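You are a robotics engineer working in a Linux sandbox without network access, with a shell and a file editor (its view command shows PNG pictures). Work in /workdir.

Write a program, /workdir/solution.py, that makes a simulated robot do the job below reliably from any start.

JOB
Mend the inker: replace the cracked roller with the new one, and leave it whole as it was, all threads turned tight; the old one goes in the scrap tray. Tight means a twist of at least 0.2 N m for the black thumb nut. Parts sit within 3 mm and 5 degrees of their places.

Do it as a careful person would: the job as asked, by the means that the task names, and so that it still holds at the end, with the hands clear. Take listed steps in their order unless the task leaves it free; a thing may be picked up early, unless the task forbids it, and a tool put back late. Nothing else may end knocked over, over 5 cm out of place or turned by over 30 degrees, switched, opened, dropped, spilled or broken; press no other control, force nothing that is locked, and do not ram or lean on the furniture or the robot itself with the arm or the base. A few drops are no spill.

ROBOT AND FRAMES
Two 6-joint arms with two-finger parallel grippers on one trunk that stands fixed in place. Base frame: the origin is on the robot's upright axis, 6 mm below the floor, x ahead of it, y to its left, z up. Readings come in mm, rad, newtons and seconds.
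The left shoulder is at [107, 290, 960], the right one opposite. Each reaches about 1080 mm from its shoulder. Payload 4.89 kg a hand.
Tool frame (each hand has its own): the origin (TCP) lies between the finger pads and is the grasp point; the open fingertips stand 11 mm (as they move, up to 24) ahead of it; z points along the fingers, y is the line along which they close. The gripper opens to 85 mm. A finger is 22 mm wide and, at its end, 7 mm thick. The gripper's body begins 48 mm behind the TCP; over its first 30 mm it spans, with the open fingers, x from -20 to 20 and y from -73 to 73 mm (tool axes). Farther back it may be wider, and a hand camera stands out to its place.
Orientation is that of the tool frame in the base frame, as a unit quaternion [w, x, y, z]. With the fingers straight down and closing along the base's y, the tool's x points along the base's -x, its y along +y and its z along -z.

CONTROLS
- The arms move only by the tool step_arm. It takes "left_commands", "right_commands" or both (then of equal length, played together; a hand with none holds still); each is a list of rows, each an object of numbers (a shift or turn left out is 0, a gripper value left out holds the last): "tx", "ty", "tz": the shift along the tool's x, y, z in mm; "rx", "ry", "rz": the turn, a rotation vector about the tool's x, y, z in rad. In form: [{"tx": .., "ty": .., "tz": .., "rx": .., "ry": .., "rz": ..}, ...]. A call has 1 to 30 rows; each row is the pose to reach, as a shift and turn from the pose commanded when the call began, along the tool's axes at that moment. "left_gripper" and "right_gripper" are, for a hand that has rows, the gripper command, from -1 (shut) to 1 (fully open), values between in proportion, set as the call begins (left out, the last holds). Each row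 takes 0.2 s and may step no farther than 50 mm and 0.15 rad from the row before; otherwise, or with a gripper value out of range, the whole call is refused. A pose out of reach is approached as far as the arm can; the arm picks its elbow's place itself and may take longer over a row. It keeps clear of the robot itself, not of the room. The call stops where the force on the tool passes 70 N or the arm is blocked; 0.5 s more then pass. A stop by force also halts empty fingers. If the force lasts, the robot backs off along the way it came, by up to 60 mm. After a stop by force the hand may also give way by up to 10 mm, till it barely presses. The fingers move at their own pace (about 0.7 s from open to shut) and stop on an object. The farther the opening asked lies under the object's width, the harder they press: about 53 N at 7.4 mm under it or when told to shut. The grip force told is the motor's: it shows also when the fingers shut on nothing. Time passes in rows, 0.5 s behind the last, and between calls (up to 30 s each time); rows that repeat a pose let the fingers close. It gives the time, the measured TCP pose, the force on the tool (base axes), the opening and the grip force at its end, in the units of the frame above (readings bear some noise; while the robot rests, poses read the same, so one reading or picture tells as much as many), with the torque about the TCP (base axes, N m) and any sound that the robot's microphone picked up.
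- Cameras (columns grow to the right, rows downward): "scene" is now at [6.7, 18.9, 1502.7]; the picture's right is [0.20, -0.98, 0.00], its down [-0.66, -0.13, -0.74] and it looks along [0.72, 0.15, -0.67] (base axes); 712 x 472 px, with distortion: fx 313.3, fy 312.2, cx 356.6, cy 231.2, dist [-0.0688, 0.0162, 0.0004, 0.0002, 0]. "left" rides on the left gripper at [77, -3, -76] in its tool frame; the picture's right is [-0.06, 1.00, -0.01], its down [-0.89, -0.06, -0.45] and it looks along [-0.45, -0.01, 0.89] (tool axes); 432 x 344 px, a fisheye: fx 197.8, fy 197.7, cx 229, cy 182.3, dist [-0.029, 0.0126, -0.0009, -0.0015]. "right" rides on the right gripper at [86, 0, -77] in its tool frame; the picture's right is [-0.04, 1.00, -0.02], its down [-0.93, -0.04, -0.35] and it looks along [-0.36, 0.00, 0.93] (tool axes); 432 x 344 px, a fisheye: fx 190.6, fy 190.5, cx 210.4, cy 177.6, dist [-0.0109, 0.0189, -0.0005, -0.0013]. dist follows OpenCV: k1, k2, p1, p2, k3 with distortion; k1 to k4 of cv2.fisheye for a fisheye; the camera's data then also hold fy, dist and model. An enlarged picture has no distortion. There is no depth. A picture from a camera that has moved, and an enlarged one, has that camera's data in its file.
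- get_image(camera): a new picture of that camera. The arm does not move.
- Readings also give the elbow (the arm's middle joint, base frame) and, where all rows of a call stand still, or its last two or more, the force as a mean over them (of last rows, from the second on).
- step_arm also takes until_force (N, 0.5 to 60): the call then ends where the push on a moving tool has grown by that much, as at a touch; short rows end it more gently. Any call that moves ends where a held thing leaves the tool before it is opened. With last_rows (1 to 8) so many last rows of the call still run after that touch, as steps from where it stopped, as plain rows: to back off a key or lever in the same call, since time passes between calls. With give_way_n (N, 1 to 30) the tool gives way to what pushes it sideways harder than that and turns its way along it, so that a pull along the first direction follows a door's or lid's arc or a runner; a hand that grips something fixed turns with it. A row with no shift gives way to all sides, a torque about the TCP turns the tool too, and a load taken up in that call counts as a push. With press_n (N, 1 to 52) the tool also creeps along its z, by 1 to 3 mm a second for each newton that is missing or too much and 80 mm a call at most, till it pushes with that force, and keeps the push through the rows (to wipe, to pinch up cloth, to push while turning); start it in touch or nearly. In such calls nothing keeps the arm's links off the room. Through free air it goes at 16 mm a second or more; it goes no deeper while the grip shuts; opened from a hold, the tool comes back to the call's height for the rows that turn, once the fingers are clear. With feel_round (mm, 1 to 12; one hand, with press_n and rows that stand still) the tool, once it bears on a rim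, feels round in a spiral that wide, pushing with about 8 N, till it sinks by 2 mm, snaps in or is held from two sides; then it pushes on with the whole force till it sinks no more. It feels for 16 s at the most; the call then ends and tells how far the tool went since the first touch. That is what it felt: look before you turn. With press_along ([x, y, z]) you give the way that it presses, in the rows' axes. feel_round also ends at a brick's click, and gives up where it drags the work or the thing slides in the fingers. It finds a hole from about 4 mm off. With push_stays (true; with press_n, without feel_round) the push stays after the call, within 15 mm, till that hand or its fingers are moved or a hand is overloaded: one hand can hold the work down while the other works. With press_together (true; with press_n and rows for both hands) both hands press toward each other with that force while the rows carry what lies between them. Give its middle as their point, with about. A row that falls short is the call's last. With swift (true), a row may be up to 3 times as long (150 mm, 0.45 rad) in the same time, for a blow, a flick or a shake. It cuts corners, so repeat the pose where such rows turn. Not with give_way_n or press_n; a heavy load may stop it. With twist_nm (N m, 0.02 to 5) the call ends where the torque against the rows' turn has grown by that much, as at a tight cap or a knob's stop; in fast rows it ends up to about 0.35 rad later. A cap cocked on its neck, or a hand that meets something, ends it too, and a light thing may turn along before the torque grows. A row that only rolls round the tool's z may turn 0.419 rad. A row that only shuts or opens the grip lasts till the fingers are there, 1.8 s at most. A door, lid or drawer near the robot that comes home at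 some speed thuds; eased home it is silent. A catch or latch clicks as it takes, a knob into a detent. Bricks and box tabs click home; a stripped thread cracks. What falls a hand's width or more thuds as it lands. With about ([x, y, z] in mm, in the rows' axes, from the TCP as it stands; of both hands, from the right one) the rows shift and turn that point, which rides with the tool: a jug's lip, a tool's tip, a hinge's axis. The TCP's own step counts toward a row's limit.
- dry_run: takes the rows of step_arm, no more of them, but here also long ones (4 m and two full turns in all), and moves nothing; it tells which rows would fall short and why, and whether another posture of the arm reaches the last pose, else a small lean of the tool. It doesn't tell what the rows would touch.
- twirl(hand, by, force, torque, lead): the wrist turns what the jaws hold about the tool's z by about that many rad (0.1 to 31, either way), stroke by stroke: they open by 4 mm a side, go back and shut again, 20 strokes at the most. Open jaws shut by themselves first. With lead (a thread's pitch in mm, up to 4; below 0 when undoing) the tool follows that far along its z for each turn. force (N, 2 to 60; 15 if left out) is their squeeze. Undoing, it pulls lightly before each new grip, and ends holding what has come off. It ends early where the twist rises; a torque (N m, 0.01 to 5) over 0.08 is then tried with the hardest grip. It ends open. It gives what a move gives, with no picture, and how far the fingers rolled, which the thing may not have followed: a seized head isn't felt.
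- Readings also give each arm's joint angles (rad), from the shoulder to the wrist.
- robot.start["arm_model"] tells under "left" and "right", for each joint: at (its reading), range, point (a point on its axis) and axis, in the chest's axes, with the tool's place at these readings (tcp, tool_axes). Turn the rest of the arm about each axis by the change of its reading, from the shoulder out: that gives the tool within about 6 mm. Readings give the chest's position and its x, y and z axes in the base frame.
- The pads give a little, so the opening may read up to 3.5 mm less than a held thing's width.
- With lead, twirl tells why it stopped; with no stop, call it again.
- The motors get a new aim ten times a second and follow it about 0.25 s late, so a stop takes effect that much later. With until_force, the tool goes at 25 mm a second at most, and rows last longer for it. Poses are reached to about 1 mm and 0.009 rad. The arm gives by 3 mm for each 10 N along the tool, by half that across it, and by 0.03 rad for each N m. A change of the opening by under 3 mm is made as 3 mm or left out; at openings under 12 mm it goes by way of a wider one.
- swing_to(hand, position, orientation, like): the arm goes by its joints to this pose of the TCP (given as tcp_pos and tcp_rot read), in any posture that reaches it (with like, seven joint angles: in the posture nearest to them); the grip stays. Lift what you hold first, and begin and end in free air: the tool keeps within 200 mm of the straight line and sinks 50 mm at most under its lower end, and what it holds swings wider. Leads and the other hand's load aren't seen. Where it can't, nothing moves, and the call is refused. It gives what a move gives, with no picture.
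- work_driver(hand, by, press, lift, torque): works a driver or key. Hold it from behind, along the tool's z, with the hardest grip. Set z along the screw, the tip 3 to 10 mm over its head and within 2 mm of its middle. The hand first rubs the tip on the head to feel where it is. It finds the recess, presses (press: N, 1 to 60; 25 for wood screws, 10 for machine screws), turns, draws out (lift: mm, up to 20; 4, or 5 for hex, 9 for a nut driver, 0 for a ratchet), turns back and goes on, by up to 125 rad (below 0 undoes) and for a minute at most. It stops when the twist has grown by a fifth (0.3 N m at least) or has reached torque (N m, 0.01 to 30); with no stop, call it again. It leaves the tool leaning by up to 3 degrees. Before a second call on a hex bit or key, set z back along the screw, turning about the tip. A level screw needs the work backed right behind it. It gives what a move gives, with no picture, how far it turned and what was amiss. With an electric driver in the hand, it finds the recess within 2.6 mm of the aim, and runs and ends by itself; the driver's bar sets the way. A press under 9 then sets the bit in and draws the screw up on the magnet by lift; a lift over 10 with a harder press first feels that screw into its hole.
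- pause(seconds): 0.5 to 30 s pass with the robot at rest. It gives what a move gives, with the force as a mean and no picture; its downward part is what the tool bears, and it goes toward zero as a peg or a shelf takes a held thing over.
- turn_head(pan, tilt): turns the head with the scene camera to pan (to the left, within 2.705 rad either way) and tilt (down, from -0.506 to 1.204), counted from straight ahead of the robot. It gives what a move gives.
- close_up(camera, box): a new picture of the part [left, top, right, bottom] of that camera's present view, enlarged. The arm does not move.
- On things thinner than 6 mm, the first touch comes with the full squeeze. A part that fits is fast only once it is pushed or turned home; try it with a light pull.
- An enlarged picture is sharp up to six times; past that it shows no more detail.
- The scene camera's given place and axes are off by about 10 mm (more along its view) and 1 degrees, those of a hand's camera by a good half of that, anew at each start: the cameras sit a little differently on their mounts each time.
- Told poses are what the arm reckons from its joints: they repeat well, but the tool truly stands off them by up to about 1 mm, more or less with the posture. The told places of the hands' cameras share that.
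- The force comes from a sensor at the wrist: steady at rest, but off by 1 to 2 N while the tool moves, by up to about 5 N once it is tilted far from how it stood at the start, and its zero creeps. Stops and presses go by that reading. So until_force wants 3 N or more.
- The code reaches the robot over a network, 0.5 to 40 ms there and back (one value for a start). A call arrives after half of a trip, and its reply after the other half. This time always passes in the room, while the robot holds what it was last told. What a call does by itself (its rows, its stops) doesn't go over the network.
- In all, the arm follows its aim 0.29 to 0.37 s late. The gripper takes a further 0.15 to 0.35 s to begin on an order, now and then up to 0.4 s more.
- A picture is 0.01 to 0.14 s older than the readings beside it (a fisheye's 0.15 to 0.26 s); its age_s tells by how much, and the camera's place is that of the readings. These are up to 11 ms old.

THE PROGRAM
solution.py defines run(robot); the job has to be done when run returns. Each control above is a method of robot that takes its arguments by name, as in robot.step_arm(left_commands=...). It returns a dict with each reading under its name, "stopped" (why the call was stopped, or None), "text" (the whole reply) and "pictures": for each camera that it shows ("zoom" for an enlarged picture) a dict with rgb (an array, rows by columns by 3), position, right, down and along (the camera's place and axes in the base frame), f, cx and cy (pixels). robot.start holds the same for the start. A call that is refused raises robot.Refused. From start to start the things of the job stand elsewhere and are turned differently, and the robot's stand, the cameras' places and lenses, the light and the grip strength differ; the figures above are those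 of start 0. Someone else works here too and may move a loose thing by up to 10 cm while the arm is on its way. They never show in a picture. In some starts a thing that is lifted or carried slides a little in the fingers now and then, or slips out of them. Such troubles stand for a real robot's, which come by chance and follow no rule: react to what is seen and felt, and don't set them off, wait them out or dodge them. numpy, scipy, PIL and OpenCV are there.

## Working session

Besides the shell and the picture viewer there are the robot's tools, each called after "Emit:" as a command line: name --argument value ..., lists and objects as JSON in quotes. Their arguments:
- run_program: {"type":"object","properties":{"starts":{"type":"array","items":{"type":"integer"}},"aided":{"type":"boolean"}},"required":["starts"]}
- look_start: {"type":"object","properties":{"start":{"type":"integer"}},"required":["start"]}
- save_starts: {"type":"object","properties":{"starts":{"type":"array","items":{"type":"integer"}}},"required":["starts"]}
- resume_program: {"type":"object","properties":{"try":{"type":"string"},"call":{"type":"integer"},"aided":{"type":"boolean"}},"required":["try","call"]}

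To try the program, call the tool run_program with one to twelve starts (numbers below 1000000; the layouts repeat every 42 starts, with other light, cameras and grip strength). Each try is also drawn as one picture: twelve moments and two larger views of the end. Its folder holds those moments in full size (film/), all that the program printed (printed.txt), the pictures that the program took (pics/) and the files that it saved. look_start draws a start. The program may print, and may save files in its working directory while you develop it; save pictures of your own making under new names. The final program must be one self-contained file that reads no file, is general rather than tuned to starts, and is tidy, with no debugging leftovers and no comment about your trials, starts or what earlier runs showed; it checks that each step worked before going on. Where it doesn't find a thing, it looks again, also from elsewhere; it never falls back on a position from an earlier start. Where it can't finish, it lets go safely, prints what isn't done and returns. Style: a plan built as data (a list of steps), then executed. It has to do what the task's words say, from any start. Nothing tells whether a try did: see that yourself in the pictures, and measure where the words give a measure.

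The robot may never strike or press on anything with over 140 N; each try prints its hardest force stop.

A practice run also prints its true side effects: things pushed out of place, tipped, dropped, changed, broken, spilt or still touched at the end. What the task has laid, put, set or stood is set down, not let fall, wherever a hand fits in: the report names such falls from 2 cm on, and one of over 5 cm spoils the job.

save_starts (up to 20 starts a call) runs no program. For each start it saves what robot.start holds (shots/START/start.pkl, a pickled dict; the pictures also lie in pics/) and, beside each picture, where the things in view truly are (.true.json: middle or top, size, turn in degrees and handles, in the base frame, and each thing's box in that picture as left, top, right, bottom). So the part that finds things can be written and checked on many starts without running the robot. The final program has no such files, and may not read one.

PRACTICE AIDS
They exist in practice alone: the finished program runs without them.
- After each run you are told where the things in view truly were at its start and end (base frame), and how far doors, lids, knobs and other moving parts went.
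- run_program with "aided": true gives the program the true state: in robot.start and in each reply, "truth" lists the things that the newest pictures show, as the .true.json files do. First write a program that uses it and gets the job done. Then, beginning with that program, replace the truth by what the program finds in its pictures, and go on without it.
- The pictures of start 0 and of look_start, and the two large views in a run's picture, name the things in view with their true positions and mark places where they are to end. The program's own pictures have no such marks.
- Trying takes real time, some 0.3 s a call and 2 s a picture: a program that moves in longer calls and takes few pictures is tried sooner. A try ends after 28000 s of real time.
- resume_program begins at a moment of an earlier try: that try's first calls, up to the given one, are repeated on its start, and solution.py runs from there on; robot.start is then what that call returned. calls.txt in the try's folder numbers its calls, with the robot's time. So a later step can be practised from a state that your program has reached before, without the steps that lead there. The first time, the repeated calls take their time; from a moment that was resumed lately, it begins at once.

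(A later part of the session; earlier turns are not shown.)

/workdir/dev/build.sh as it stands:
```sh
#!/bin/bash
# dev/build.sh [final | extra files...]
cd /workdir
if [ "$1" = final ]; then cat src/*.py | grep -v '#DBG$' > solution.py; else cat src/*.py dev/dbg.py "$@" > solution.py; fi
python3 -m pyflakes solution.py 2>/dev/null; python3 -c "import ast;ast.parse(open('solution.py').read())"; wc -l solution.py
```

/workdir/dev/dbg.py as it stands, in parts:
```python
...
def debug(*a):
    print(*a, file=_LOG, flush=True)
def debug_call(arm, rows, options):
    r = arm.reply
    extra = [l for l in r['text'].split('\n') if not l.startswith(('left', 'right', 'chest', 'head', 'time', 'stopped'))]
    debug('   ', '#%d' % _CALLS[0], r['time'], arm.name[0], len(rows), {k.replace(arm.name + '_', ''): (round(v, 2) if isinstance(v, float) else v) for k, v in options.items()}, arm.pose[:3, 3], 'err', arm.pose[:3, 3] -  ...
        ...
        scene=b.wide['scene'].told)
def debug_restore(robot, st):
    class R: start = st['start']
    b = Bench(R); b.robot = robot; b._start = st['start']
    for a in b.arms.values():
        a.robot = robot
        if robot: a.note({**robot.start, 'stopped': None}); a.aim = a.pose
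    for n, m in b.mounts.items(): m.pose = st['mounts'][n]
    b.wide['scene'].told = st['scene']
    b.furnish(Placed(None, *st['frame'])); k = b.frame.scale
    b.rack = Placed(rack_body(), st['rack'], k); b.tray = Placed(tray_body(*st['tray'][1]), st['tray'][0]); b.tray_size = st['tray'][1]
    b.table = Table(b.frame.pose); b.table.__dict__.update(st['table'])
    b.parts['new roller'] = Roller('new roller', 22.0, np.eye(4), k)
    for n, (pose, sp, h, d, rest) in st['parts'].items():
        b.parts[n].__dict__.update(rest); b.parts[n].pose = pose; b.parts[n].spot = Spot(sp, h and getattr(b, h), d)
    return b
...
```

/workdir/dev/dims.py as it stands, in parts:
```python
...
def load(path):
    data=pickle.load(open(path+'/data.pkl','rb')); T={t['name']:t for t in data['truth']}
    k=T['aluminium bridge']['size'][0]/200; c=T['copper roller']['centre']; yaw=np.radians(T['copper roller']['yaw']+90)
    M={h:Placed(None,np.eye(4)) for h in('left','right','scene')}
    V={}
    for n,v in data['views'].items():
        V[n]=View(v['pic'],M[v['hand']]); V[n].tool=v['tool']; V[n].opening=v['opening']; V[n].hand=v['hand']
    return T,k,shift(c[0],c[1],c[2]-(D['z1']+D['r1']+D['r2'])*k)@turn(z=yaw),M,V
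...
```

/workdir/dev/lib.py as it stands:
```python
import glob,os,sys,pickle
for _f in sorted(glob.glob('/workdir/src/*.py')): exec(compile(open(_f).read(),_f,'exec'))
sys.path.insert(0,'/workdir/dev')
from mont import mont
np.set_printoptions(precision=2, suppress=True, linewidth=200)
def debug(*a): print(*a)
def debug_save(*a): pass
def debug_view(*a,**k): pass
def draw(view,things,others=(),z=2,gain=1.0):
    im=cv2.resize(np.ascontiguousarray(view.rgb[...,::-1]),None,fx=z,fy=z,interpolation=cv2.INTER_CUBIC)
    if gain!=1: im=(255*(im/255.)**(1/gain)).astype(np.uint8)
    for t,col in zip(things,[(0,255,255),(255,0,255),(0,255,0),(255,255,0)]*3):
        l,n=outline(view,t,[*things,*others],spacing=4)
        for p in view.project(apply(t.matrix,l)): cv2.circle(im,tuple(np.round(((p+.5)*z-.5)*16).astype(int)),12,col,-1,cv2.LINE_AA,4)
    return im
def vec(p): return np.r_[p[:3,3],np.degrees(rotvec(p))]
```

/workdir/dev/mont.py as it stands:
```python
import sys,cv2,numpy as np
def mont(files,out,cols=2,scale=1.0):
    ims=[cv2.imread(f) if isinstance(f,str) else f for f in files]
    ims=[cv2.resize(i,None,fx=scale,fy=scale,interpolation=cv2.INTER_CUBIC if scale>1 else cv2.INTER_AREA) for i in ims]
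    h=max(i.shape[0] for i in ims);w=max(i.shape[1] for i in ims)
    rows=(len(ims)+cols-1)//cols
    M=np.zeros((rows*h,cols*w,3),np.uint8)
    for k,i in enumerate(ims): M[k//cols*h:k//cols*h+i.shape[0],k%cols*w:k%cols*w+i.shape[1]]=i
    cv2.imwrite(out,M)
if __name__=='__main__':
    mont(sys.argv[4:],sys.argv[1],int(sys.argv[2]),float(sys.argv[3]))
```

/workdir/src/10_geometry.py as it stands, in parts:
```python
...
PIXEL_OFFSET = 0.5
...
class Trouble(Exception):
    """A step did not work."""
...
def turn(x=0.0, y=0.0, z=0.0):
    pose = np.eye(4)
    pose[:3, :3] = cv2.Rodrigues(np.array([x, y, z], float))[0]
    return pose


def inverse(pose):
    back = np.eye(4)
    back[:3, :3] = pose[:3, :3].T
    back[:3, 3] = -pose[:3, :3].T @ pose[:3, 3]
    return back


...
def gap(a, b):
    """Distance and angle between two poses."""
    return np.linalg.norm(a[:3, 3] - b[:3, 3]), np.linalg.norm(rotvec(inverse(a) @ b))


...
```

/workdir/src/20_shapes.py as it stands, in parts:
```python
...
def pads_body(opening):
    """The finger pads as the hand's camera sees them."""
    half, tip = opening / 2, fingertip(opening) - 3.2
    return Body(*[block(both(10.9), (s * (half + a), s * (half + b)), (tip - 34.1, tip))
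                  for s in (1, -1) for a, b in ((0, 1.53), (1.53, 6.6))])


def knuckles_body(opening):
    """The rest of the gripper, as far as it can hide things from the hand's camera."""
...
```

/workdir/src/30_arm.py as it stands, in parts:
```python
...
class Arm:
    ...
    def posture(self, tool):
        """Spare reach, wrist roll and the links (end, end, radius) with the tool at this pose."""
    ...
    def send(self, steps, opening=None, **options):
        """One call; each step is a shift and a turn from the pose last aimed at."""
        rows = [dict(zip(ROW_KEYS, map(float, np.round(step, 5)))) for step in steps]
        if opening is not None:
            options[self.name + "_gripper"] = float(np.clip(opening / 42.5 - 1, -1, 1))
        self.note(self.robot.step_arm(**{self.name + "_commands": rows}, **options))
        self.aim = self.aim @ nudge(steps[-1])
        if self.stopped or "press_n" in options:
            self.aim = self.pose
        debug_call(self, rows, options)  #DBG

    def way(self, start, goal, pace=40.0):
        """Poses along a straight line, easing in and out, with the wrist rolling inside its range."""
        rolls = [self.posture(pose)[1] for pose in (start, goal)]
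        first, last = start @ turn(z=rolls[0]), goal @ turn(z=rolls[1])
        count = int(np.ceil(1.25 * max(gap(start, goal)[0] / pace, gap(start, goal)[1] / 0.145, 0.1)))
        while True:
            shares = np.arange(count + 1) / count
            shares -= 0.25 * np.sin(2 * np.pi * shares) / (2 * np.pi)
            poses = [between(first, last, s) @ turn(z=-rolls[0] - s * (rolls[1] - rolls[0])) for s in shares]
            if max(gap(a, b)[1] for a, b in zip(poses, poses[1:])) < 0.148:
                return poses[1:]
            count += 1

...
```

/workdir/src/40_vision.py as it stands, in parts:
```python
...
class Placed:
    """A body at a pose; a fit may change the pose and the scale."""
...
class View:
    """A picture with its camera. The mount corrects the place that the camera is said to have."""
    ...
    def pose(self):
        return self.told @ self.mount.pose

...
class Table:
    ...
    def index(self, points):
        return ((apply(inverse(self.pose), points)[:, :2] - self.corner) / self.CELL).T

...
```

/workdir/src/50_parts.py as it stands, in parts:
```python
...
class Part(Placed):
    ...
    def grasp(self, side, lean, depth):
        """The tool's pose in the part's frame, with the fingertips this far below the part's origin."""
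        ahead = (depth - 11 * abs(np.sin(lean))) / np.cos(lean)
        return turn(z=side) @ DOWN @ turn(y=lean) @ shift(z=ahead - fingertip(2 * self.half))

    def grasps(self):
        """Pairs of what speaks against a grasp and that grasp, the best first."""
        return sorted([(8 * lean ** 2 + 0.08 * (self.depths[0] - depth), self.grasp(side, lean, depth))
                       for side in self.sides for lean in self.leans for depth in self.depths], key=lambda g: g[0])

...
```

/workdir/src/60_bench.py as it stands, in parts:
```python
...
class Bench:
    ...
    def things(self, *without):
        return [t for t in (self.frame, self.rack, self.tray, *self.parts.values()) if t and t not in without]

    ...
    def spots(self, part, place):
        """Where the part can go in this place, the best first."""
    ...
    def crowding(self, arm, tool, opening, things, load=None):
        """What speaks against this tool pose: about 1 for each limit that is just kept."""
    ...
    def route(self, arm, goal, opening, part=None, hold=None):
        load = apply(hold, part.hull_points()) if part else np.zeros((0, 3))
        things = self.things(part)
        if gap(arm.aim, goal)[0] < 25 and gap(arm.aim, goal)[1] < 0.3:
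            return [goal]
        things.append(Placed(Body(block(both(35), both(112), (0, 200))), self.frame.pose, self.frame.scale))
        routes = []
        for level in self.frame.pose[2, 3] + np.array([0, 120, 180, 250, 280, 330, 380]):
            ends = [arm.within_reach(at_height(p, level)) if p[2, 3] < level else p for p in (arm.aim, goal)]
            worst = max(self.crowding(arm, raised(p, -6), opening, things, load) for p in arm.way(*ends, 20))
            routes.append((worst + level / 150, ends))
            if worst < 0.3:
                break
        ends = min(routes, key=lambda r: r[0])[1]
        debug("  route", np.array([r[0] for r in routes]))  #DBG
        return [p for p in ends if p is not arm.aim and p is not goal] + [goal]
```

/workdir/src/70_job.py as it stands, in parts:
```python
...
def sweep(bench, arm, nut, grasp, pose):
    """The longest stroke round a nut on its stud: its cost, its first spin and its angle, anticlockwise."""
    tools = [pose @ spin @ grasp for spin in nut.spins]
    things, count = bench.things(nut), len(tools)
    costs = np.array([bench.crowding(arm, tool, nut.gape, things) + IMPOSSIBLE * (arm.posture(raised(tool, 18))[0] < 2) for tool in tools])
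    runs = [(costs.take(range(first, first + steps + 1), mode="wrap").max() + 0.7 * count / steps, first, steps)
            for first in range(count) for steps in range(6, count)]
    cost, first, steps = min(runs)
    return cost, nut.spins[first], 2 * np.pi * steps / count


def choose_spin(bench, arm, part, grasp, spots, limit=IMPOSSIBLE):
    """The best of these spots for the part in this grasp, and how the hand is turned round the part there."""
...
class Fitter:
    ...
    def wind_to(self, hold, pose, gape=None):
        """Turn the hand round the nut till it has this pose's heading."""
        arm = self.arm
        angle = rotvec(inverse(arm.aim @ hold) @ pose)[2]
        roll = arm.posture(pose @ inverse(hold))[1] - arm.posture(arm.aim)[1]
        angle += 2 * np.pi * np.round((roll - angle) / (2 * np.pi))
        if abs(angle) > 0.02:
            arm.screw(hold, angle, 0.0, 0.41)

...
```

Emit:
run_program --starts '[0,38,29]' --aided true

```text
start 0: the program crashed; ended at 157 s after 91 calls; force stops 0; side effects: iu nut0 is still touched; picture: runs/011_start0/film.png
truly, at the start (base frame, mm): cream rider roller middle [770.0, 194.0, 885.0], turned -78.0 degrees; copper roller middle [770.0, 194.0, 855.0], turned -78.0 degrees; new roller middle [819.0, -101.0, 780.0], turned -79.0 degrees; aluminium bridge middle [770.0, 194.0, 903.0], turned -78.0 degrees; black thumb nut middle [753.0, 278.0, 920.0], turned -78.0 degrees; black thumb nut middle [788.0, 111.0, 920.0], turned -78.0 degrees; cracked roller middle [770.0, 194.0, 817.0], turned -78.0 degrees; scrap tray inside top [738.0, 490.0, 750.0], turned -60.0 degrees
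truly, at the end (base frame, mm): cream rider roller middle [770.0, 194.0, 885.0], turned -78.0 degrees; copper roller middle [770.0, 194.0, 855.0], turned -78.0 degrees; new roller middle [819.0, -101.0, 780.0], turned -79.0 degrees; aluminium bridge middle [770.0, 194.0, 903.0], turned -78.0 degrees; black thumb nut middle [753.0, 278.0, 927.0], turned 101.0 degrees; black thumb nut middle [788.0, 111.0, 920.0], turned -78.0 degrees; cracked roller middle [770.0, 194.0, 817.0], turned -78.0 degrees; scrap tray inside top [738.0, 490.0, 750.0], turned -60.0 degrees; tall can with yellow ink middle [973.0, 274.0, 822.0], turned -108.0 degrees; scrap tray middle [738.0, 490.0, 766.0], turned -60.0 degrees
Traceback (most recent call last):
  File "solution.py", line 1289, in run
    fitter.bring(name, place)
    ~~~~~~~~~~~~^^^^^^^^^^^^^
  File "solution.py", line 1151, in bring
    self.put(part, spots)
    ~~~~~~~~^^^^^^^^^^^^^
  File "solution.py", line 1188, in put
    self.lower(part, goal @ spin @ inverse(self.hold), spot.depth)
    ~~~~~~~~~~^^^^^^^^^^^^^^^^^^^^^^^^^^^^^^^^^^^^^^^^^^^^^^^^^^^^
  File "solution.py", line 1201, in lower
    touched = arm.feel(8 if depth else 5, (raised(tool, 4), 10), (raised(tool, -6), 1.0))
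  File "solution.py", line 343, in feel
    self.send(steps[::-1][::len(steps) // 31 + 1][::-1], until_force=force)
    ~~~~~~~~~^^^^^^^^^^^^^^^^^^^^^^^^^^^^^^^^^^^^^^^^^^^^^^^^^^^^^^^^^^^^^^
  File "solution.py", line 307, in send
    self.note(self.robot.step_arm(**{self.name + "_commands": rows}, **options))
              ~~~~~~~~~~~~~~~~~~~^^^^^^^^^^^^^^^^^^^^^^^^^^^^^^^^^^^^^^^^^^^^^^
  File "solution.py", line 1328, in f
    r = a(**k)
Refused: row 1 steps farther than a row can; nothing moved

start 38: the program crashed; ended at 176 s after 100 calls; force stops 0; side effects: iu nut0 is still touched; picture: runs/011_start38/film.png
truly, at the start (base frame, mm): cream rider roller middle [855.0, 117.0, 887.0], turned -78.0 degrees; copper roller middle [855.0, 117.0, 855.0], turned -78.0 degrees; new roller middle [908.0, -179.0, 776.0], turned -78.0 degrees; aluminium bridge middle [855.0, 117.0, 906.0], turned -78.0 degrees; black thumb nut middle [837.0, 205.0, 924.0], turned -78.0 degrees; black thumb nut middle [874.0, 29.0, 924.0], turned -78.0 degrees; cracked roller middle [855.0, 117.0, 815.0], turned -78.0 degrees; scrap tray inside top [814.0, 430.0, 744.0], turned -78.0 degrees; tall can with yellow ink middle [672.0, 122.0, 816.0], turned -98.0 degrees
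truly, at the end (base frame, mm): cream rider roller middle [855.0, 117.0, 887.0], turned -78.0 degrees; copper roller middle [855.0, 117.0, 855.0], turned -78.0 degrees; new roller middle [908.0, -179.0, 776.0], turned -78.0 degrees; aluminium bridge middle [855.0, 117.0, 906.0], turned -78.0 degrees; black thumb nut middle [837.0, 205.0, 932.0], turned 65.0 degrees; black thumb nut middle [874.0, 29.0, 924.0], turned -78.0 degrees; cracked roller middle [855.0, 117.0, 815.0], turned -78.0 degrees; scrap tray inside top [814.0, 430.0, 744.0], turned -78.0 degrees; tall can with yellow ink middle [672.0, 122.0, 816.0], turned -98.0 degrees; scrap tray middle [814.0, 430.0, 759.0], turned -78.0 degrees
Traceback (most recent call last):
  File "solution.py", line 1289, in run
    fitter.bring(name, place)
    ~~~~~~~~~~~~^^^^^^^^^^^^^
  File "solution.py", line 1151, in bring
    self.put(part, spots)
    ~~~~~~~~^^^^^^^^^^^^^
  File "solution.py", line 1188, in put
    self.lower(part, goal @ spin @ inverse(self.hold), spot.depth)
    ~~~~~~~~~~^^^^^^^^^^^^^^^^^^^^^^^^^^^^^^^^^^^^^^^^^^^^^^^^^^^^
  File "solution.py", line 1204, in lower
    raise Trouble(f"the {part.name} does not go down")
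<run_path>.Trouble: the left nut does not go down

start 29: the program crashed; ended at 244 s after 102 calls; force stops 1, the hardest at 103 N; side effects: iu bridge is still touched; iu nut0 is still touched; picture: runs/011_start29/film.png
truly, at the start (base frame, mm): cream rider roller middle [793.0, -11.0, 895.0], turned -97.0 degrees; copper roller middle [793.0, -11.0, 861.0], turned -97.0 degrees; new roller middle [746.0, -307.0, 777.0], turned -97.0 degrees; aluminium bridge middle [793.0, -11.0, 915.0], turned -97.0 degrees; black thumb nut middle [805.0, 85.0, 934.0], turned -97.0 degrees; black thumb nut middle [781.0, -106.0, 934.0], turned -97.0 degrees; cracked roller middle [793.0, -11.0, 818.0], turned -97.0 degrees; scrap tray inside top [878.0, 277.0, 742.0], turned -81.0 degrees; vacuum flask middle [660.0, 244.0, 871.0], turned 141.0 degrees
truly, at the end (base frame, mm): cream rider roller middle [793.0, -11.0, 895.0], turned -97.0 degrees; copper roller middle [793.0, -11.0, 861.0], turned -97.0 degrees; new roller middle [746.0, -307.0, 777.0], turned -97.0 degrees; aluminium bridge middle [793.0, -11.0, 915.0], turned -97.0 degrees; black thumb nut middle [805.0, 85.0, 940.0], turned -17.0 degrees; black thumb nut middle [781.0, -106.0, 934.0], turned -97.0 degrees; cracked roller middle [793.0, -11.0, 818.0], turned -97.0 degrees; scrap tray inside top [878.0, 277.0, 742.0], turned -81.0 degrees; vacuum flask middle [660.0, 244.0, 871.0], turned 141.0 degrees; scrap tray middle [878.0, 277.0, 758.0], turned -81.0 degrees
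Traceback (most recent call last):
  File "solution.py", line 1289, in run
    fitter.bring(name, place)
    ~~~~~~~~~~~~^^^^^^^^^^^^^
  File "solution.py", line 1151, in bring
    self.put(part, spots)
    ~~~~~~~~^^^^^^^^^^^^^
  File "solution.py", line 1183, in put
    bench.go(arm, arm.within_reach(raised(spot.pose @ spin @ inverse(self.hold), height)), None, part, self.hold)
    ~~~~~~~~^^^^^^^^^^^^^^^^^^^^^^^^^^^^^^^^^^^^^^^^^^^^^^^^^^^^^^^^^^^^^^^^^^^^^^^^^^^^^^^^^^^^^^^^^^^^^^^^^^^^^
  File "solution.py", line 1068, in go
    arm.travel(*self.route(arm, goal, max(opening or 0, arm.opening), part, hold), opening=opening)
    ~~~~~~~~~~^^^^^^^^^^^^^^^^^^^^^^^^^^^^^^^^^^^^^^^^^^^^^^^^^^^^^^^^^^^^^^^^^^^^^^^^^^^^^^^^^^^^^
  File "solution.py", line 333, in travel
    raise Trouble(f"the {self.name} arm was stopped: {self.stopped}")
<run_path>.Trouble: the left arm was stopped: stopped in row 5 (left hand): the force on the tool passed its limit at 103 N (the readings are from after the stop); the commanded pose is now the measured one
```

```bash
cd /workdir && for s in 0 29; do echo == $s; sed -n '/STEP 0/,$p' runs/011_start$s/log.txt | cut -c1-250; done
```

```text
== 0
STEP 0 left nut table calls 46 wall 61 cpu 10
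  choice 0.82 ('left', array([-0.  ,  0.  , 19.14,  0.  , -0.  ,  0.  ]), array([  0.,   0., -15.]))
  route [4.98]
    #47 69.7 l 16 {'gripper': -0.02} [752.4 277.6 989.2] err [-0.98  0.29 -0.67] 0.007 F [0.5 0.4 0.8] M [-0.04  0.08  0.  ] w 41.6 0.2  
  view 17 left
  confirm left nut 0.73 [ 0.05 -0.68 -0.3   0.    0.    0.  ] [753.57 276.66 919.59] truth [753.0, 278.0, 920.0] yaw 12.0 tilt 0
    #50 73.5 l 8 {'until_force': 6} [753.7 277.  942.6] err [ 0.13  0.34 -0.13] 0.005 F [ 0.1 -0.1  0.6] M [0.02 0.   0.01] w 41.6 0.1  
    #51 74.6 l 2 {'until_force': 6} [754.  276.  938.5] err [ 0.43 -0.66 -0.23] 0.005 F [0.1 0.4 0.9] M [-0.05  0.02  0.  ] w 41.6 0.1  
    #52 77.0 l 9 {} [753.5 277.8 938.7] err [-0.5  1.8  0.2] 0.296 F [0.8 0.1 0.9] M [0.   0.12 0.  ] w 42.0 0.0  
    #53 78.4 l 1 {'gripper': -1.0} [753.3 276.8 938.8] err [-0.7  0.8  0.3] 0.296 F [-0.1 -3.1  0.5] M [ 0.21  0.01 -0.01] w 25.6 52.7  
    #54 79.3 l 15 {} [753.3 276.8 938.8] err [-0.7   0.8  -0.62] 0.228 F [-1.9 -4.   0.4] M [ 0.26  0.03 -0.01] w 25.6 53.2  
    #55 80.5 l 3 {} [753.3 276.8 938.8] err [-0.7   0.8  -3.62] 0.23 F [-0.1 -3.  -5.4] M [-0.25  0.08  0.11] w 25.6 52.8  
  pull 0.0 [-0.1 -3.  -5.4]
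    #56 81.3 l 1 {} [753.3 276.8 938.8] err [-0.7   0.8  -0.62] 0.228 F [-1.3 -4.4  0.5] M [ 0.14  0.08 -0.04] w 25.6 52.7  
    #57 86.4 l 18 {'gripper': -0.16} [753.9 278.3 938.8] err [-0.1   2.3  -0.62] 0.226 F [ 0.6 -0.5  0.2] M [ 0.08  0.09 -0.02] w 35.6 0.0  
    #58 87.8 l 1 {'gripper': -1.0} [754.5 277.6 939. ] err [ 0.5   1.6  -0.42] 0.228 F [ 2.5 -3.8  0.1] M [ 0.02  0.11 -0.07] w 25.6 52.7  
    #59 91.4 l 15 {} [754.2 276.6 939.7] err [ 0.2   0.6  -0.63] 0.232 F [ 2.3 -5.6  0.3] M [ 0.16 -0.13 -0.01] w 25.6 53.3  
    #60 92.6 l 3 {} [754.3 276.6 939.7] err [ 0.3   0.6  -3.63] 0.234 F [ 3.  -6.5 -5.3] M [ 0.13 -0.18 -0.01] w 25.6 52.6  
  pull 0.0 [ 3.  -6.5 -5.3]
    #61 93.5 l 1 {} [754.3 276.6 939.7] err [ 0.3   0.6  -0.63] 0.234 F [ 1.8 -7.   0.3] M [ 0.21 -0.09  0.  ] w 25.6 52.5  
    #62 98.5 l 18 {'gripper': -0.16} [754.1 278.6 939.7] err [ 0.1   2.6  -0.63] 0.226 F [ 0.1 -0.5  0.2] M [ 0.08  0.01 -0.01] w 35.6 0.1  
    #63 99.9 l 1 {'gripper': -1.0} [754.4 277.5 939.9] err [ 0.4   1.5  -0.43] 0.226 F [ 1.9 -3.3  0.4] M [0.02 0.   0.  ] w 25.6 53.3  
    #64 103.5 l 15 {} [754.4 276.8 940.4] err [ 0.41  0.81 -0.85] 0.232 F [ 1.1 -5.3  0. ] M [ 0.13 -0.19 -0.03] w 25.6 52.6  
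    #65 104.8 l 3 {} [754.5 276.8 940.4] err [ 0.51  0.81 -3.85] 0.232 F [ 2.3 -5.8 -5.3] M [ 0.13 -0.22 -0.01] w 25.6 52.8  
  pull 0.0 [ 2.3 -5.8 -5.3]
    #66 105.6 l 1 {} [754.5 276.8 940.4] err [ 0.51  0.81 -0.85] 0.232 F [ 1.5 -5.9  0.3] M [ 0.09 -0.11 -0.02] w 25.6 52.6  
    #67 110.6 l 18 {'gripper': -0.16} [753.9 278.1 940.5] err [-0.09  2.11 -0.75] 0.226 F [0.1 0.4 0.7] M [-0.04  0.03 -0.01] w 35.6 0.1  
    #68 112.0 l 1 {'gripper': -1.0} [754.5 277.2 940.9] err [ 0.51  1.21 -0.35] 0.226 F [ 1.4 -2.4  0.7] M [-0.03 -0.01 -0.01] w 25.6 53.3  
    #69 115.7 l 15 {} [754.3 276.8 941.2] err [ 0.31  0.81 -0.97] 0.23 F [ 2.7 -4.8  0.3] M [ 0.17  0.   -0.02] w 25.6 52.4  
    #70 116.9 l 3 {} [754.3 276.8 941.3] err [ 0.31  0.81 -3.87] 0.23 F [ 3.5 -6.  -5.5] M [ 0.   -0.03  0.  ] w 25.6 52.8  
  pull 0.09999999999990905 [ 3.5 -6.  -5.5]
    #71 117.7 l 1 {} [754.3 276.8 941.3] err [ 0.31  0.81 -0.87] 0.23 F [ 2.2 -7.3  0.1] M [0.29 0.03 0.02] w 25.6 52.6  
    #72 122.8 l 18 {'gripper': -0.16} [753.9 278.2 941.3] err [-0.09  2.21 -0.87] 0.228 F [-0.3  0.   0.6] M [ 0.01 -0.05  0.  ] w 35.6 0.0  
    #73 124.0 l 1 {'gripper': -1.0} [754.2 277.4 941.4] err [ 0.21  1.41 -0.77] 0.226 F [ 1.  -2.3  0.4] M [-0.06 -0.06  0.  ] w 25.6 52.9  
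    #74 127.6 l 15 {} [754.1 276.8 942.3] err [ 0.11  0.81 -0.78] 0.23 F [ 1.4 -5.   0.5] M [ 0.09 -0.21 -0.01] w 25.6 52.6  
    #75 128.8 l 3 {} [754.2 276.8 942.3] err [ 0.21  0.81 -3.78] 0.23 F [ 2.9 -5.9 -5.5] M [ 0.   -0.18 -0.01] w 25.6 53.5  
  pull 0.0 [ 2.9 -5.9 -5.5]
    #76 129.7 l 1 {} [754.2 276.9 942.3] err [ 0.21  0.91 -0.78] 0.23 F [ 2.3 -6.3  0.5] M [-0.05 -0.06  0.01] w 25.6 52.2  
    #77 134.7 l 18 {'gripper': -0.16} [753.7 278.2 942.2] err [-0.29  2.21 -0.88] 0.228 F [ 0.3 -0.2  0.5] M [0.04 0.04 0.01] w 35.6 0.1  
    #78 136.1 l 1 {'gripper': -1.0} [754.1 277.3 942.6] err [ 0.11  1.31 -0.48] 0.228 F [ 1.6 -2.8  0.4] M [0.01 0.   0.  ] w 25.6 52.3  
    #79 139.8 l 15 {} [754.2 276.8 943.1] err [ 0.21  0.81 -0.9 ] 0.234 F [ 1.8 -5.6  0.1] M [ 0.18 -0.14 -0.03] w 25.6 53.1  
    #80 141.0 l 3 {} [754.2 276.8 943.1] err [ 0.21  0.81 -3.9 ] 0.236 F [ 3.2 -6.2 -5.6] M [ 0.13 -0.16 -0.04] w 25.6 53.2  
  pull 0.0 [ 3.2 -6.2 -5.6]
    #81 141.8 l 1 {} [754.2 276.9 943.1] err [ 0.21  0.91 -0.9 ] 0.236 F [ 2.1 -5.4  0.1] M [ 0.14 -0.08 -0.02] w 25.6 53.1  
    #82 146.8 l 18 {'gripper': -0.16} [753.9 278.5 943.4] err [-0.09  2.51 -0.6 ] 0.228 F [ 0.  -0.1 -0.3] M [ 0.02 -0.01 -0.01] w 35.6 0.1  
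    #83 148.3 l 1 {'gripper': -1.0} [754.1 277.4 943.7] err [ 0.11  1.41 -0.3 ] 0.228 F [ 2.  -3.   0.3] M [-0.04 -0.01 -0.01] w 25.6 53.1  
    #84 151.9 l 15 {} [754.  277.1 944.5] err [ 0.01  1.11 -0.42] 0.23 F [ 1.5 -3.9  0.1] M [-0.02  0.06  0.01] w 25.6 53.0  
    #85 153.1 l 3 {} [753.9 277.3 946.4] err [-0.09  1.31 -1.52] 0.232 F [ 1.3 -3.3 -1.4] M [ 0.    0.01 -0.01] w 25.6 52.7  
  pull 1.8999999999999773 [ 1.3 -3.3 -1.4]
    #86 153.9 l 7 {'until_force': 25} [753.9 277.5 946.4] err [  0.     0.2  -26.89] 0.007 F [ 2.6 -6.  -2.5] M [-0.09 -0.04 -0.01] w 25.6 52.7  
  route [10004.98 10005.78 10006.18 10006.65 10006.85 10007.18 10007.52]
    #87 155.0 l 28 {} [753.8 277.7 946.5] err [109.71  64.06 154.87] 3.075 F [ 3.  -8.3 -0.7] M [-0.16 -0.05  0.  ] w 25.6 52.1  
  view 18 left
  in hand left nut 0.8 [ 1.28 -0.09 -0.26 -0.07  0.03 -0.  ] [752.63 277.42 927.09] truth [753.0, 278.0, 927.0] yaw 191.0 tilt 1
    #90 157.1 l 28 {} [753.8 277.8 946.5] err [110.98  63.9  163.61] 3.075 F [  3.8 -11.1  -1. ] M [-0.21 -0.1   0.01] w 25.6 52.4  
== 29
STEP 0 left nut table calls 46 wall 62 cpu 10
  choice 2.36 ('left', array([-4.98,  0.  , 19.97,  0.  , -0.24,  0.  ]), array([  0.,   0., -15.]))
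  route [5.48 6.28 6.68 7.15 6.98]
    #47 70.6 l 21 {'gripper': 0.06} [ 788.    90.4 1005.7] err [-0.6  -0.91 -0.03] 0.005 F [ 0.4  0.1 -0.1] M [-0.01  0.04 -0.01] w 45.2 0.0  
  view 17 left
  confirm left nut 0.66 [ 0.39 -0.06 -0.39  0.    0.    0.  ] [805.39  84.67 934.47] truth [805.0, 85.0, 934.0] yaw -7.0 tilt 0
    #50 74.5 l 8 {'until_force': 6} [800.   87.3 958.2] err [ 0.13  0.43 -0.11] 0.011 F [-0.1 -0.4  0.9] M [0.06 0.01 0.01] w 45.2 0.0  
    #51 75.5 l 2 {'until_force': 6} [800.7  86.3 954.4] err [-0.07 -0.21 -0.03] 0.01 F [ 0.2 -0.1  0.3] M [0.02 0.05 0.  ] w 45.2 0.0  
    #52 80.8 l 29 {} [810.4  83.6 954.9] err [ 0.92 -3.57  0.45] 0.925 F [0.1 0.3 0.1] M [-0.06 -0.01 -0.01] w 45.2 0.0  
    #53 82.8 l 1 {'gripper': -1.0} [809.7  83.1 955. ] err [ 0.22 -4.07  0.55] 0.925 F [-0.3 -2.8  0.5] M [-0.69  0.13  0.13] w 29.2 50.7  
    #54 83.6 l 30 {} [809.8  83.1 955. ] err [ 3.34  3.52 -0.07] 0.996 F [-2.7 -6.   0.3] M [ 0.35 -0.13 -0.07] w 28.9 51.0  
    #55 84.8 l 3 {} [809.9  83.1 955. ] err [ 3.44  3.52 -3.07] 0.996 F [-4.1 -5.6 -5.5] M [ 0.4  -0.11 -0.09] w 28.9 50.9  
  pull 0.0 [-4.1 -5.6 -5.5]
    #56 85.6 l 1 {} [809.9  83.1 955.1] err [3.44 3.52 0.03] 0.996 F [-1.8 -6.6  0.6] M [ 0.46 -0.04 -0.1 ] w 28.9 51.3  
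    #57 92.8 l 30 {'gripper': -0.08} [805.8  91.8 954.7] err [-3.67  4.64 -0.44] 0.99 F [-0.3  0.  -0.6] M [-0.03 -0.06  0.01] w 39.1 0.1  
    #58 94.2 l 1 {'gripper': -1.0} [805.   91.9 954.8] err [-4.47  4.74 -0.34] 0.998 F [-5.8  1.3  1.1] M [-0.21 -0.07 -0.02] w 29.6 51.0  
    #59 100.8 l 30 {} [811.5  82.3 955.5] err [ 5.05  2.72 -0.26] 0.995 F [ 1.2 -5.9 -0.1] M [ 0.1  -0.32  0.  ] w 29.6 50.7  
    #60 102.0 l 3 {} [811.6  82.3 955.4] err [ 5.15  2.72 -3.36] 0.997 F [ 0.5 -6.6 -5.6] M [ 0.18 -0.33  0.03] w 29.6 51.2  
  pull -0.10000000000002274 [ 0.5 -6.6 -5.6]
    #61 102.8 l 1 {} [811.5  82.2 955.4] err [ 5.05  2.62 -0.36] 0.996 F [ 4.5 -8.4  0.3] M [ 0.23 -0.24  0.04] w 29.6 50.3  
    #62 110.7 l 30 {'gripper': -0.08} [805.5  91.6 956.1] err [-3.97  4.44  0.27] 0.993 F [ 0.5 -0.4 -0.2] M [ 0.02  0.06 -0.02] w 39.4 0.1  
    #63 111.8 l 1 {'gripper': -1.0} [805.   91.7 956.1] err [-4.47  4.54  0.27] 0.992 F [-2.5 -0.1 -0.1] M [-0.02  0.03 -0.02] w 29.6 50.9  
    #64 118.5 l 30 {} [811.2  82.4 956.8] err [4.75 2.83 0.34] 0.993 F [ 2.5 -5.9  1.2] M [ 0.07 -0.22  0.01] w 29.6 50.4  
    #65 119.7 l 3 {} [811.3  82.4 956.8] err [ 4.85  2.83 -2.66] 0.993 F [ 1.8 -6.9 -4. ] M [ 0.08 -0.27  0.03] w 29.6 50.7  
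  pull 0.0 [ 1.8 -6.9 -4. ]
    #66 120.5 l 1 {} [811.3  82.4 956.8] err [4.85 2.83 0.34] 0.993 F [ 4.5 -8.1  0.3] M [ 0.1  -0.2   0.03] w 29.6 51.1  
    #67 128.0 l 30 {'gripper': -0.08} [805.4  91.6 956. ] err [-4.07  4.45 -0.53] 0.99 F [-0.3  0.2  0.1] M [-0.04 -0.05  0.01] w 38.8 0.1  
    #68 129.4 l 1 {'gripper': -1.0} [805.1  91.4 956.5] err [-4.37  4.25 -0.03] 0.99 F [-3.2  0.4  0.7] M [-0.04  0.13 -0.03] w 28.9 51.1  
    #69 136.0 l 30 {} [811.1  82.3 957.1] err [ 4.65  2.73 -0.05] 0.991 F [ 4.7 -7.3  0.6] M [ 0.03 -0.08 -0.01] w 28.9 50.5  
    #70 137.2 l 3 {} [811.2  82.3 957.1] err [ 4.75  2.73 -3.05] 0.993 F [ 2.5 -5.2 -5. ] M [-0.13 -0.21  0.03] w 28.9 51.0  
  pull 0.0 [ 2.5 -5.2 -5. ]
    #71 138.0 l 1 {} [811.2  82.3 957.1] err [ 4.75  2.73 -0.05] 0.993 F [ 5.  -7.7 -0.1] M [-0.2  -0.14  0.04] w 28.9 50.6  
    #72 145.4 l 30 {'gripper': -0.08} [806.3  91.9 957.6] err [-3.16  4.76  0.38] 0.993 F [-0.1 -0.1  0.4] M [ 0.   -0.04  0.  ] w 38.8 0.1  
    #73 146.8 l 1 {'gripper': -1.0} [804.9  92.1 957.4] err [-4.56  4.96  0.18] 0.992 F [-2.9  0.4  0.3] M [ 0.    0.11 -0.03] w 29.6 50.7  
    #74 153.4 l 30 {} [811.5  82.1 958.1] err [5.06 2.54 0.26] 0.997 F [ 2.7 -5.4  0.2] M [-0.09 -0.14  0.  ] w 29.6 50.6  
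    #75 154.6 l 3 {} [811.5  82.1 958. ] err [ 5.06  2.54 -2.84] 0.999 F [ 1.7 -7.1 -3.9] M [-0.16 -0.1   0.04] w 29.6 51.2  
  pull -0.10000000000002274 [ 1.7 -7.1 -3.9]
    #76 155.4 l 1 {} [811.5  82.1 958. ] err [5.06 2.54 0.16] 0.998 F [ 3.  -7.6  0.2] M [ 0.2  -0.2   0.05] w 29.6 51.0  
    #77 162.8 l 30 {'gripper': -0.08} [805.5  91.8 957.8] err [-3.96  4.66 -0.12] 0.989 F [ 0.2 -0.2 -0.3] M [ 0.    0.02 -0.01] w 39.4 0.0  
    #78 164.3 l 1 {'gripper': -1.0} [804.9  91.9 957.6] err [-4.56  4.76 -0.32] 0.997 F [-2.4 -0.4  0.3] M [ 0.05  0.13 -0.04] w 29.6 51.2  
    #79 170.9 l 30 {} [811.5  82.2 958.6] err [5.06 2.64 0.06] 0.993 F [ 3.1 -5.7  0.1] M [ 0.11 -0.27  0.02] w 29.6 50.6  
    #80 172.1 l 3 {} [811.5  82.3 958.6] err [ 5.06  2.74 -2.94] 0.991 F [ 2.8 -5.1 -4.2] M [-0.06 -0.23  0.03] w 29.6 50.9  
  pull 0.0 [ 2.8 -5.1 -4.2]
    #81 172.9 l 1 {} [811.5  82.3 958.6] err [5.06 2.74 0.06] 0.993 F [ 5.3 -7.8  0.2] M [-0.14 -0.1   0.04] w 29.6 51.0  
    #82 180.3 l 30 {'gripper': -0.08} [805.7  92.3 958.3] err [-3.76  5.17 -0.31] 0.995 F [ 0.4 -0.7 -0.5] M [ 0.06  0.05 -0.03] w 38.4 0.0  
    #83 181.5 l 1 {'gripper': -1.0} [805.   92.5 958.3] err [-4.46  5.37 -0.31] 0.994 F [-3.   0.7 -0.2] M [-0.03  0.09 -0.04] w 28.9 51.0  
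    #84 188.1 l 30 {} [811.8  82.2 959.2] err [ 5.36  2.65 -0.03] 0.991 F [ 4.6 -6.9  0.1] M [-0.21 -0.16  0.03] w 28.9 50.7  
    #85 189.3 l 3 {} [811.9  82.2 959.1] err [ 5.46  2.65 -3.13] 0.994 F [ 1.2 -5.5 -5.3] M [-0.01 -0.32  0.04] w 28.9 50.7  
  pull -0.10000000000002274 [ 1.2 -5.5 -5.3]
    #86 190.1 l 1 {} [811.8  82.3 959.2] err [ 5.36  2.75 -0.03] 0.993 F [ 9.3 -8.2  0. ] M [-0.02 -0.09  0.06] w 28.9 50.6  
    #87 197.5 l 30 {'gripper': -0.08} [806.3  92.1 959.1] err [-3.15  4.97 -0.21] 0.994 F [-0.1  0.3 -0.4] M [-0.07 -0.02 -0.01] w 38.8 0.1  
    #88 198.9 l 1 {'gripper': -1.0} [805.   91.9 959.1] err [-4.45  4.77 -0.21] 0.991 F [-2.2  0.2 -0.3] M [ 0.02  0.13 -0.03] w 29.6 50.6  
    #89 205.5 l 30 {} [811.4  82.5 960. ] err [4.97 2.95 0.07] 0.993 F [ 3.7 -5.4  0.2] M [-0.06 -0.25  0.03] w 29.6 50.5  
    #90 206.7 l 3 {} [811.5  82.5 960. ] err [ 5.07  2.95 -2.93] 0.993 F [ 2.3 -5.5 -5.8] M [-0.17 -0.22  0.04] w 29.6 51.3  
  pull 0.0 [ 2.3 -5.5 -5.8]
    #91 207.5 l 1 {} [811.5  82.6 960. ] err [5.07 3.05 0.07] 0.993 F [ 5.2 -9.5  0.7] M [-0.04 -0.15  0.05] w 29.6 51.1  
    #92 215.0 l 30 {'gripper': -0.08} [806.   92.3 960.6] err [-3.45  5.18  0.6 ] 0.993 F [ 0.   0.3 -0.3] M [-0.07 -0.01 -0.01] w 38.4 0.1  
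    #93 216.4 l 1 {'gripper': -1.0} [805.   92.1 960.5] err [-4.45  4.98  0.5 ] 0.992 F [-3.2  0.1  0.1] M [-0.04  0.05 -0.01] w 29.6 51.0  
    #94 223.0 l 30 {} [811.7  82.2 961.4] err [5.27 2.66 0.78] 0.991 F [  4.3 -10.2   0. ] M [ 0.38 -0.34  0.03] w 29.6 51.2  
    #95 224.2 l 3 {} [811.7  82.2 961.4] err [ 5.27  2.66 -2.22] 0.991 F [ 2.7 -4.8 -4.6] M [-0.15 -0.22  0.04] w 29.6 51.1  
  pull 0.0 [ 2.7 -4.8 -4.6]
    #96 225.0 l 1 {} [811.7  82.2 961.4] err [5.27 2.66 0.78] 0.991 F [ 4.3 -9.7  0.1] M [ 0.26 -0.22  0.04] w 29.6 51.2  
    #97 232.4 l 30 {'gripper': -0.08} [805.6  91.7 961. ] err [-3.85  4.58  0.3 ] 0.996 F [ 0.2 -0.3 -0.2] M [ 0.02  0.02 -0.01] w 39.4 0.0  
    #98 233.6 l 1 {'gripper': -1.0} [804.9  91.9 961. ] err [-4.55  4.78  0.3 ] 0.996 F [-3.7  0.7  0.4] M [-0.02  0.02  0.01] w 28.9 51.2  
    #99 240.2 l 30 {} [811.1  83.  961.5] err [4.67 3.47 0.18] 0.992 F [ 4.4 -7.4  0.1] M [-0.15 -0.14  0.03] w 28.9 50.9  
    #100 241.4 l 3 {} [810.9  83.1 964.1] err [ 4.47  3.57 -0.22] 0.992 F [ 2.5 -6.1 -1.6] M [-0.21 -0.12  0.04] w 28.9 50.9  
  pull 2.6000000000000227 [ 2.5 -6.1 -1.6]
    #101 242.2 l 15 {'until_force': 25} [811.2  83.4 964.2] err [ 23.11  -9.93 -27.66] 0.014 F [ 1.5 -5.6 -1.1] M [-0.26 -0.04  0.04] w 28.9 50.5  
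  route [10004.94 10005.74 10006.14 10006.6  10006.8  10007.14 10007.47]
    #102 243.9 l 15 {} [802.   86.3 953. ] err [0. 0. 0.] 0.0 F [-0.9  1.   1.9] M [-0.18  0.12  0.  ] w 29.2 50.3 stopped in row 5 (left hand): the force on the tool passed its limit at 103 N (the readings are from after the ['stops so far: 1, the h
```

```bash
cd /workdir && cat > dev/ed.py <<'EOF'
def sub(path, old, new, n=1):
    path=__import__('glob').glob(f'/workdir/src/{path}*')[0] if path[0].isdigit() else path
    s=open(path).read(); assert s.count(old)==n,(path,old,s.count(old)); open(path,'w').write(s.replace(old,new))
def cut(path, start, end, new):
    path=__import__('glob').glob(f'/workdir/src/{path}*')[0] if path[0].isdigit() else path
    s=open(path).read(); assert s.count(start)==1,(start,s.count(start)); a=s.index(start); b=s.index(end,a+1) if end else len(s); open(path,'w').write(s[:a]+new+s[b:])
EOF
python3 - <<'EOF'
exec(open('/workdir/dev/ed.py').read())
sub('30','first, last = start @ turn(z=rolls[0]), goal @ turn(z=rolls[1])','first, last = start @ turn(z=-rolls[0]), goal @ turn(z=-rolls[1])')
sub('30','turn(z=-rolls[0] - s * (rolls[1] - rolls[0]))','turn(z=rolls[0] + s * (rolls[1] - rolls[0]))')
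sub('30','''        debug_call(self, rows, options)  #DBG
''','''        debug_call(self, rows, options)  #DBG
        distance, angle = gap(self.aim, self.pose)
        if distance > 10 or angle > 0.08:
            debug(self.reply["text"])  #DBG
            self.aim = self.pose
            raise Trouble(f"the {self.name} arm fell short of its aim")
''')
sub('70','roll = arm.posture(pose @ inverse(hold))[1] - arm.posture(arm.aim)[1]','roll = arm.posture(arm.aim)[1] - arm.posture(pose @ inverse(hold))[1]')
sub('60','''        for level in self.frame.pose[2, 3] + np.array([0, 120, 180, 250, 280, 330, 380]):
''','''        for height in (0, 120, 180, 250, 280, 330, 380):
            level = self.frame.pose[2, 3] + height
''')
sub('60','worst + level / 150','worst + height / 150')
EOF
cat >> dev/lib.py <<'EOF'
def load_state(path):
    s=open('/workdir/dev/dbg.py').read(); exec(s[s.index('def debug_restore'):s.index('_STEP = ')],globals())
    return debug_restore(None,pickle.load(open(path,'rb')))
def load_view(path):
    d=pickle.load(open(path,'rb')); T=d['told']
    v=View(dict(rgb=d['rgb'],position=T[:3,3],right=T[:3,0],down=T[:3,1],along=T[:3,2],f=d['focal'][0],fy=d['focal'][1],cx=d['centre'][0]+PIXEL_OFFSET,cy=d['centre'][1]+PIXEL_OFFSET,model=d['model'],dist=d['dist']),Placed(None,d['mount']))
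    v.d=d; v.number=0
    if d['tool'] is not None: v.fingers=[Placed(pads_body(d['opening']),d['tool']),Placed(knuckles_body(d['opening']),d['tool'])]
    return v
EOF
python3 - <<'EOF'
exec(open('/workdir/dev/lib.py').read())
b=load_state('/workdir/runs/011_start29/s00.pkl')
a=b.arms['left']; print(a.posture(a.pose)[1], b._start['left_joint angles'], b._start['arm_model']['left']['range'])
print(b.arms['right'].posture(b.arms['right'].pose)[1], b._start['right_joint angles'])
n=b.parts['left nut']
for c,g in n.grasps():
    print(c, np.array([b.crowding(a,n.pose@s@g,n.gape,b.things(n)) for s in n.spins]).clip(0,99).round(1))
EOF
python3 dev/mont.py pics/m.png 3 1 runs/011_start{29,38,0}/map.png; python3 dev/mont.py pics/m2.png 3 0.6 runs/011_start0/o0{17,18}.jpg runs/011_start29/o017.jpg
```

```text
-0.14764460980067856 [0.147, -0.016, 0.0, 1.456, 1.442, 1.571, 0.148] [[-2.96706, 2.96706], [-1.65806, 1.95477], [0.0, 0.0], [0.03491, 2.86234], [-1.15192, 4.76475], [-2.96706, 2.96706], [-3.05433, 3.05433]]
0.07096578111348835 [0.073, 0.035, 0.0, 1.581, 1.62, 1.573, 0.072]
0.0 [99.  0.  0.  0.  0.  0.  0.  0.  0.  0.  0.  0.  0.  0.  0.  0.  0.  0.  0.  0.  0.  0.  0.  0.  0.  0.  0.  0.  0.  0.  0.  0.  0.  0. 99. 99.]
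0.1559641189307948 [99.   0.   0.   0.   0.   0.   0.   0.   0.   0.   0.   0.   0.   0.   0.   0.   0.   0.   0.   0.   0.   0.   0.   0.   0.   0.   0.   0.   0.   0.   0.   0.   0.   0.1 99.  99. ]
0.4776401142255591 [99.   1.3  0.6  0.2  0.1  0.   0.   0.   0.   0.   0.   0.   0.   0.1  0.1  0.1  0.   0.   0.   0.   0.   0.   0.   0.   0.   0.   0.   0.   0.   0.1  0.3  0.7  1.5  2.3 99.  99. ]
```

View /workdir/pics/m.png

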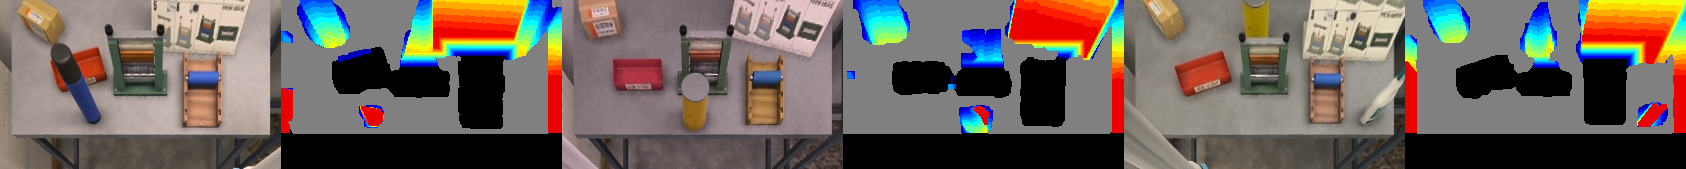

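View /workdir/pics/m2.png

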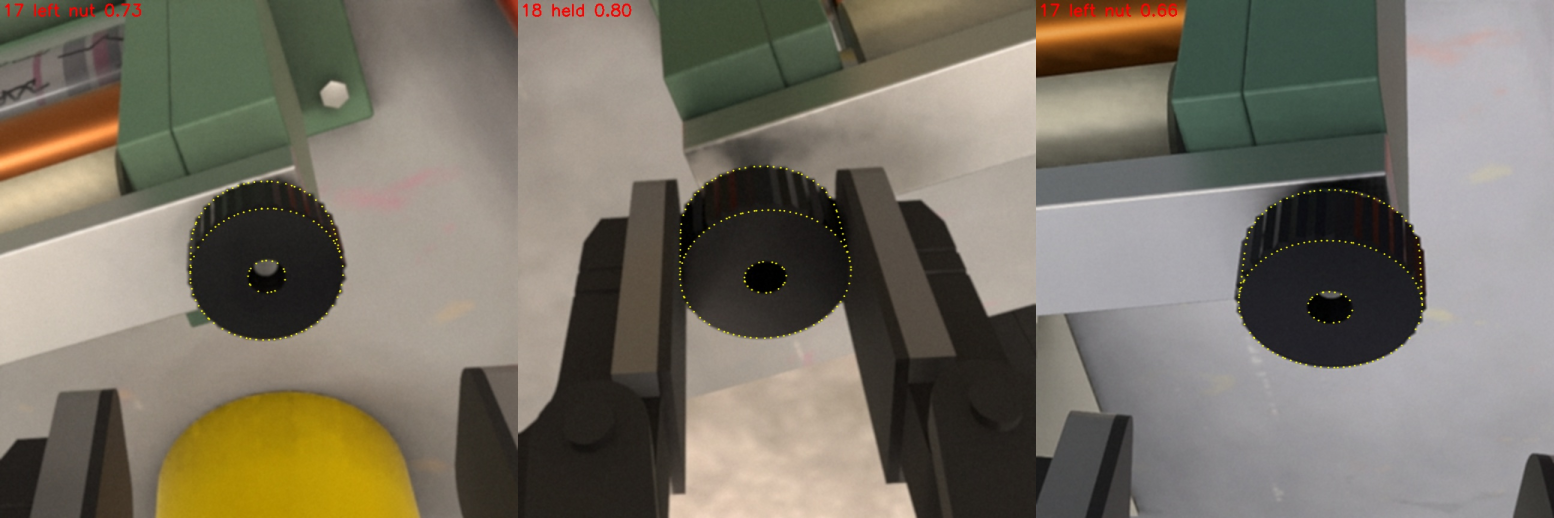

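```bash
cd /workdir && python3 - <<'EOF'
exec(open('/workdir/dev/ed.py').read())
sub('70','''    cost, first, steps = min(runs)
    return cost, nut''','''    cost, first, steps = min(runs)
    return cost + 2 * (grasp[2, 2] > -0.999), nut''')
exec(open('/workdir/dev/lib.py').read())
b=load_state('/workdir/runs/011_start29/s00.pkl')
n=b.parts['left nut']; sp=b.spots(n,'table')
print([ (inverse(b.frame.pose)@s.pose)[:2,3] for s in sp])
for a in b.arms.values():
  for c,g in n.grasps():
    print(a.name,round(c,2),sweep(b,a,n,g,n.pose)[::2],[round(choose_spin(b,a,n,g,[s]).cost,1) for s in sp])
EOF
dev/build.sh
```

```text
[array([-120.,   60.]), array([-135.,   -0.]), array([-120.,  120.]), array([-180.,   45.]), array([-180.,  120.]), array([-195.,  -15.])]
left 0.0 (np.float64(0.7949959038359257), 5.585053606381854) [np.float64(21.0), np.float64(9.5), np.float64(17.0), np.float64(6.4), np.float64(1.8), np.float64(1.8)]
left 0.16 (np.float64(2.851967545896231), 5.585053606381854) [np.float64(10.9), np.float64(2.1), np.float64(6.2), np.float64(0.7), np.float64(0.6), np.float64(0.2)]
left 0.48 (np.float64(3.144011688874505), 4.363323129985824) [np.float64(5.1), np.float64(0.4), np.float64(2.9), np.float64(0.2), np.float64(0.4), np.float64(0.2)]
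right 0.0 (np.float64(20000.72), 6.1086523819801535) [np.float64(0.1), np.float64(0.1), np.float64(0.8), np.float64(0.1), np.float64(0.9), np.float64(0.1)]
right 0.16 (np.float64(5.04227398088452), 1.7453292519943295) [np.float64(0.1), np.float64(0.1), np.float64(0.3), np.float64(0.1), np.float64(0.5), np.float64(0.1)]
right 0.48 (np.float64(4.332472452032855), 2.0943951023931953) [np.float64(0.2), np.float64(0.2), np.float64(0.3), np.float64(0.2), np.float64(0.3), np.float64(0.2)]
1375 solution.py
```

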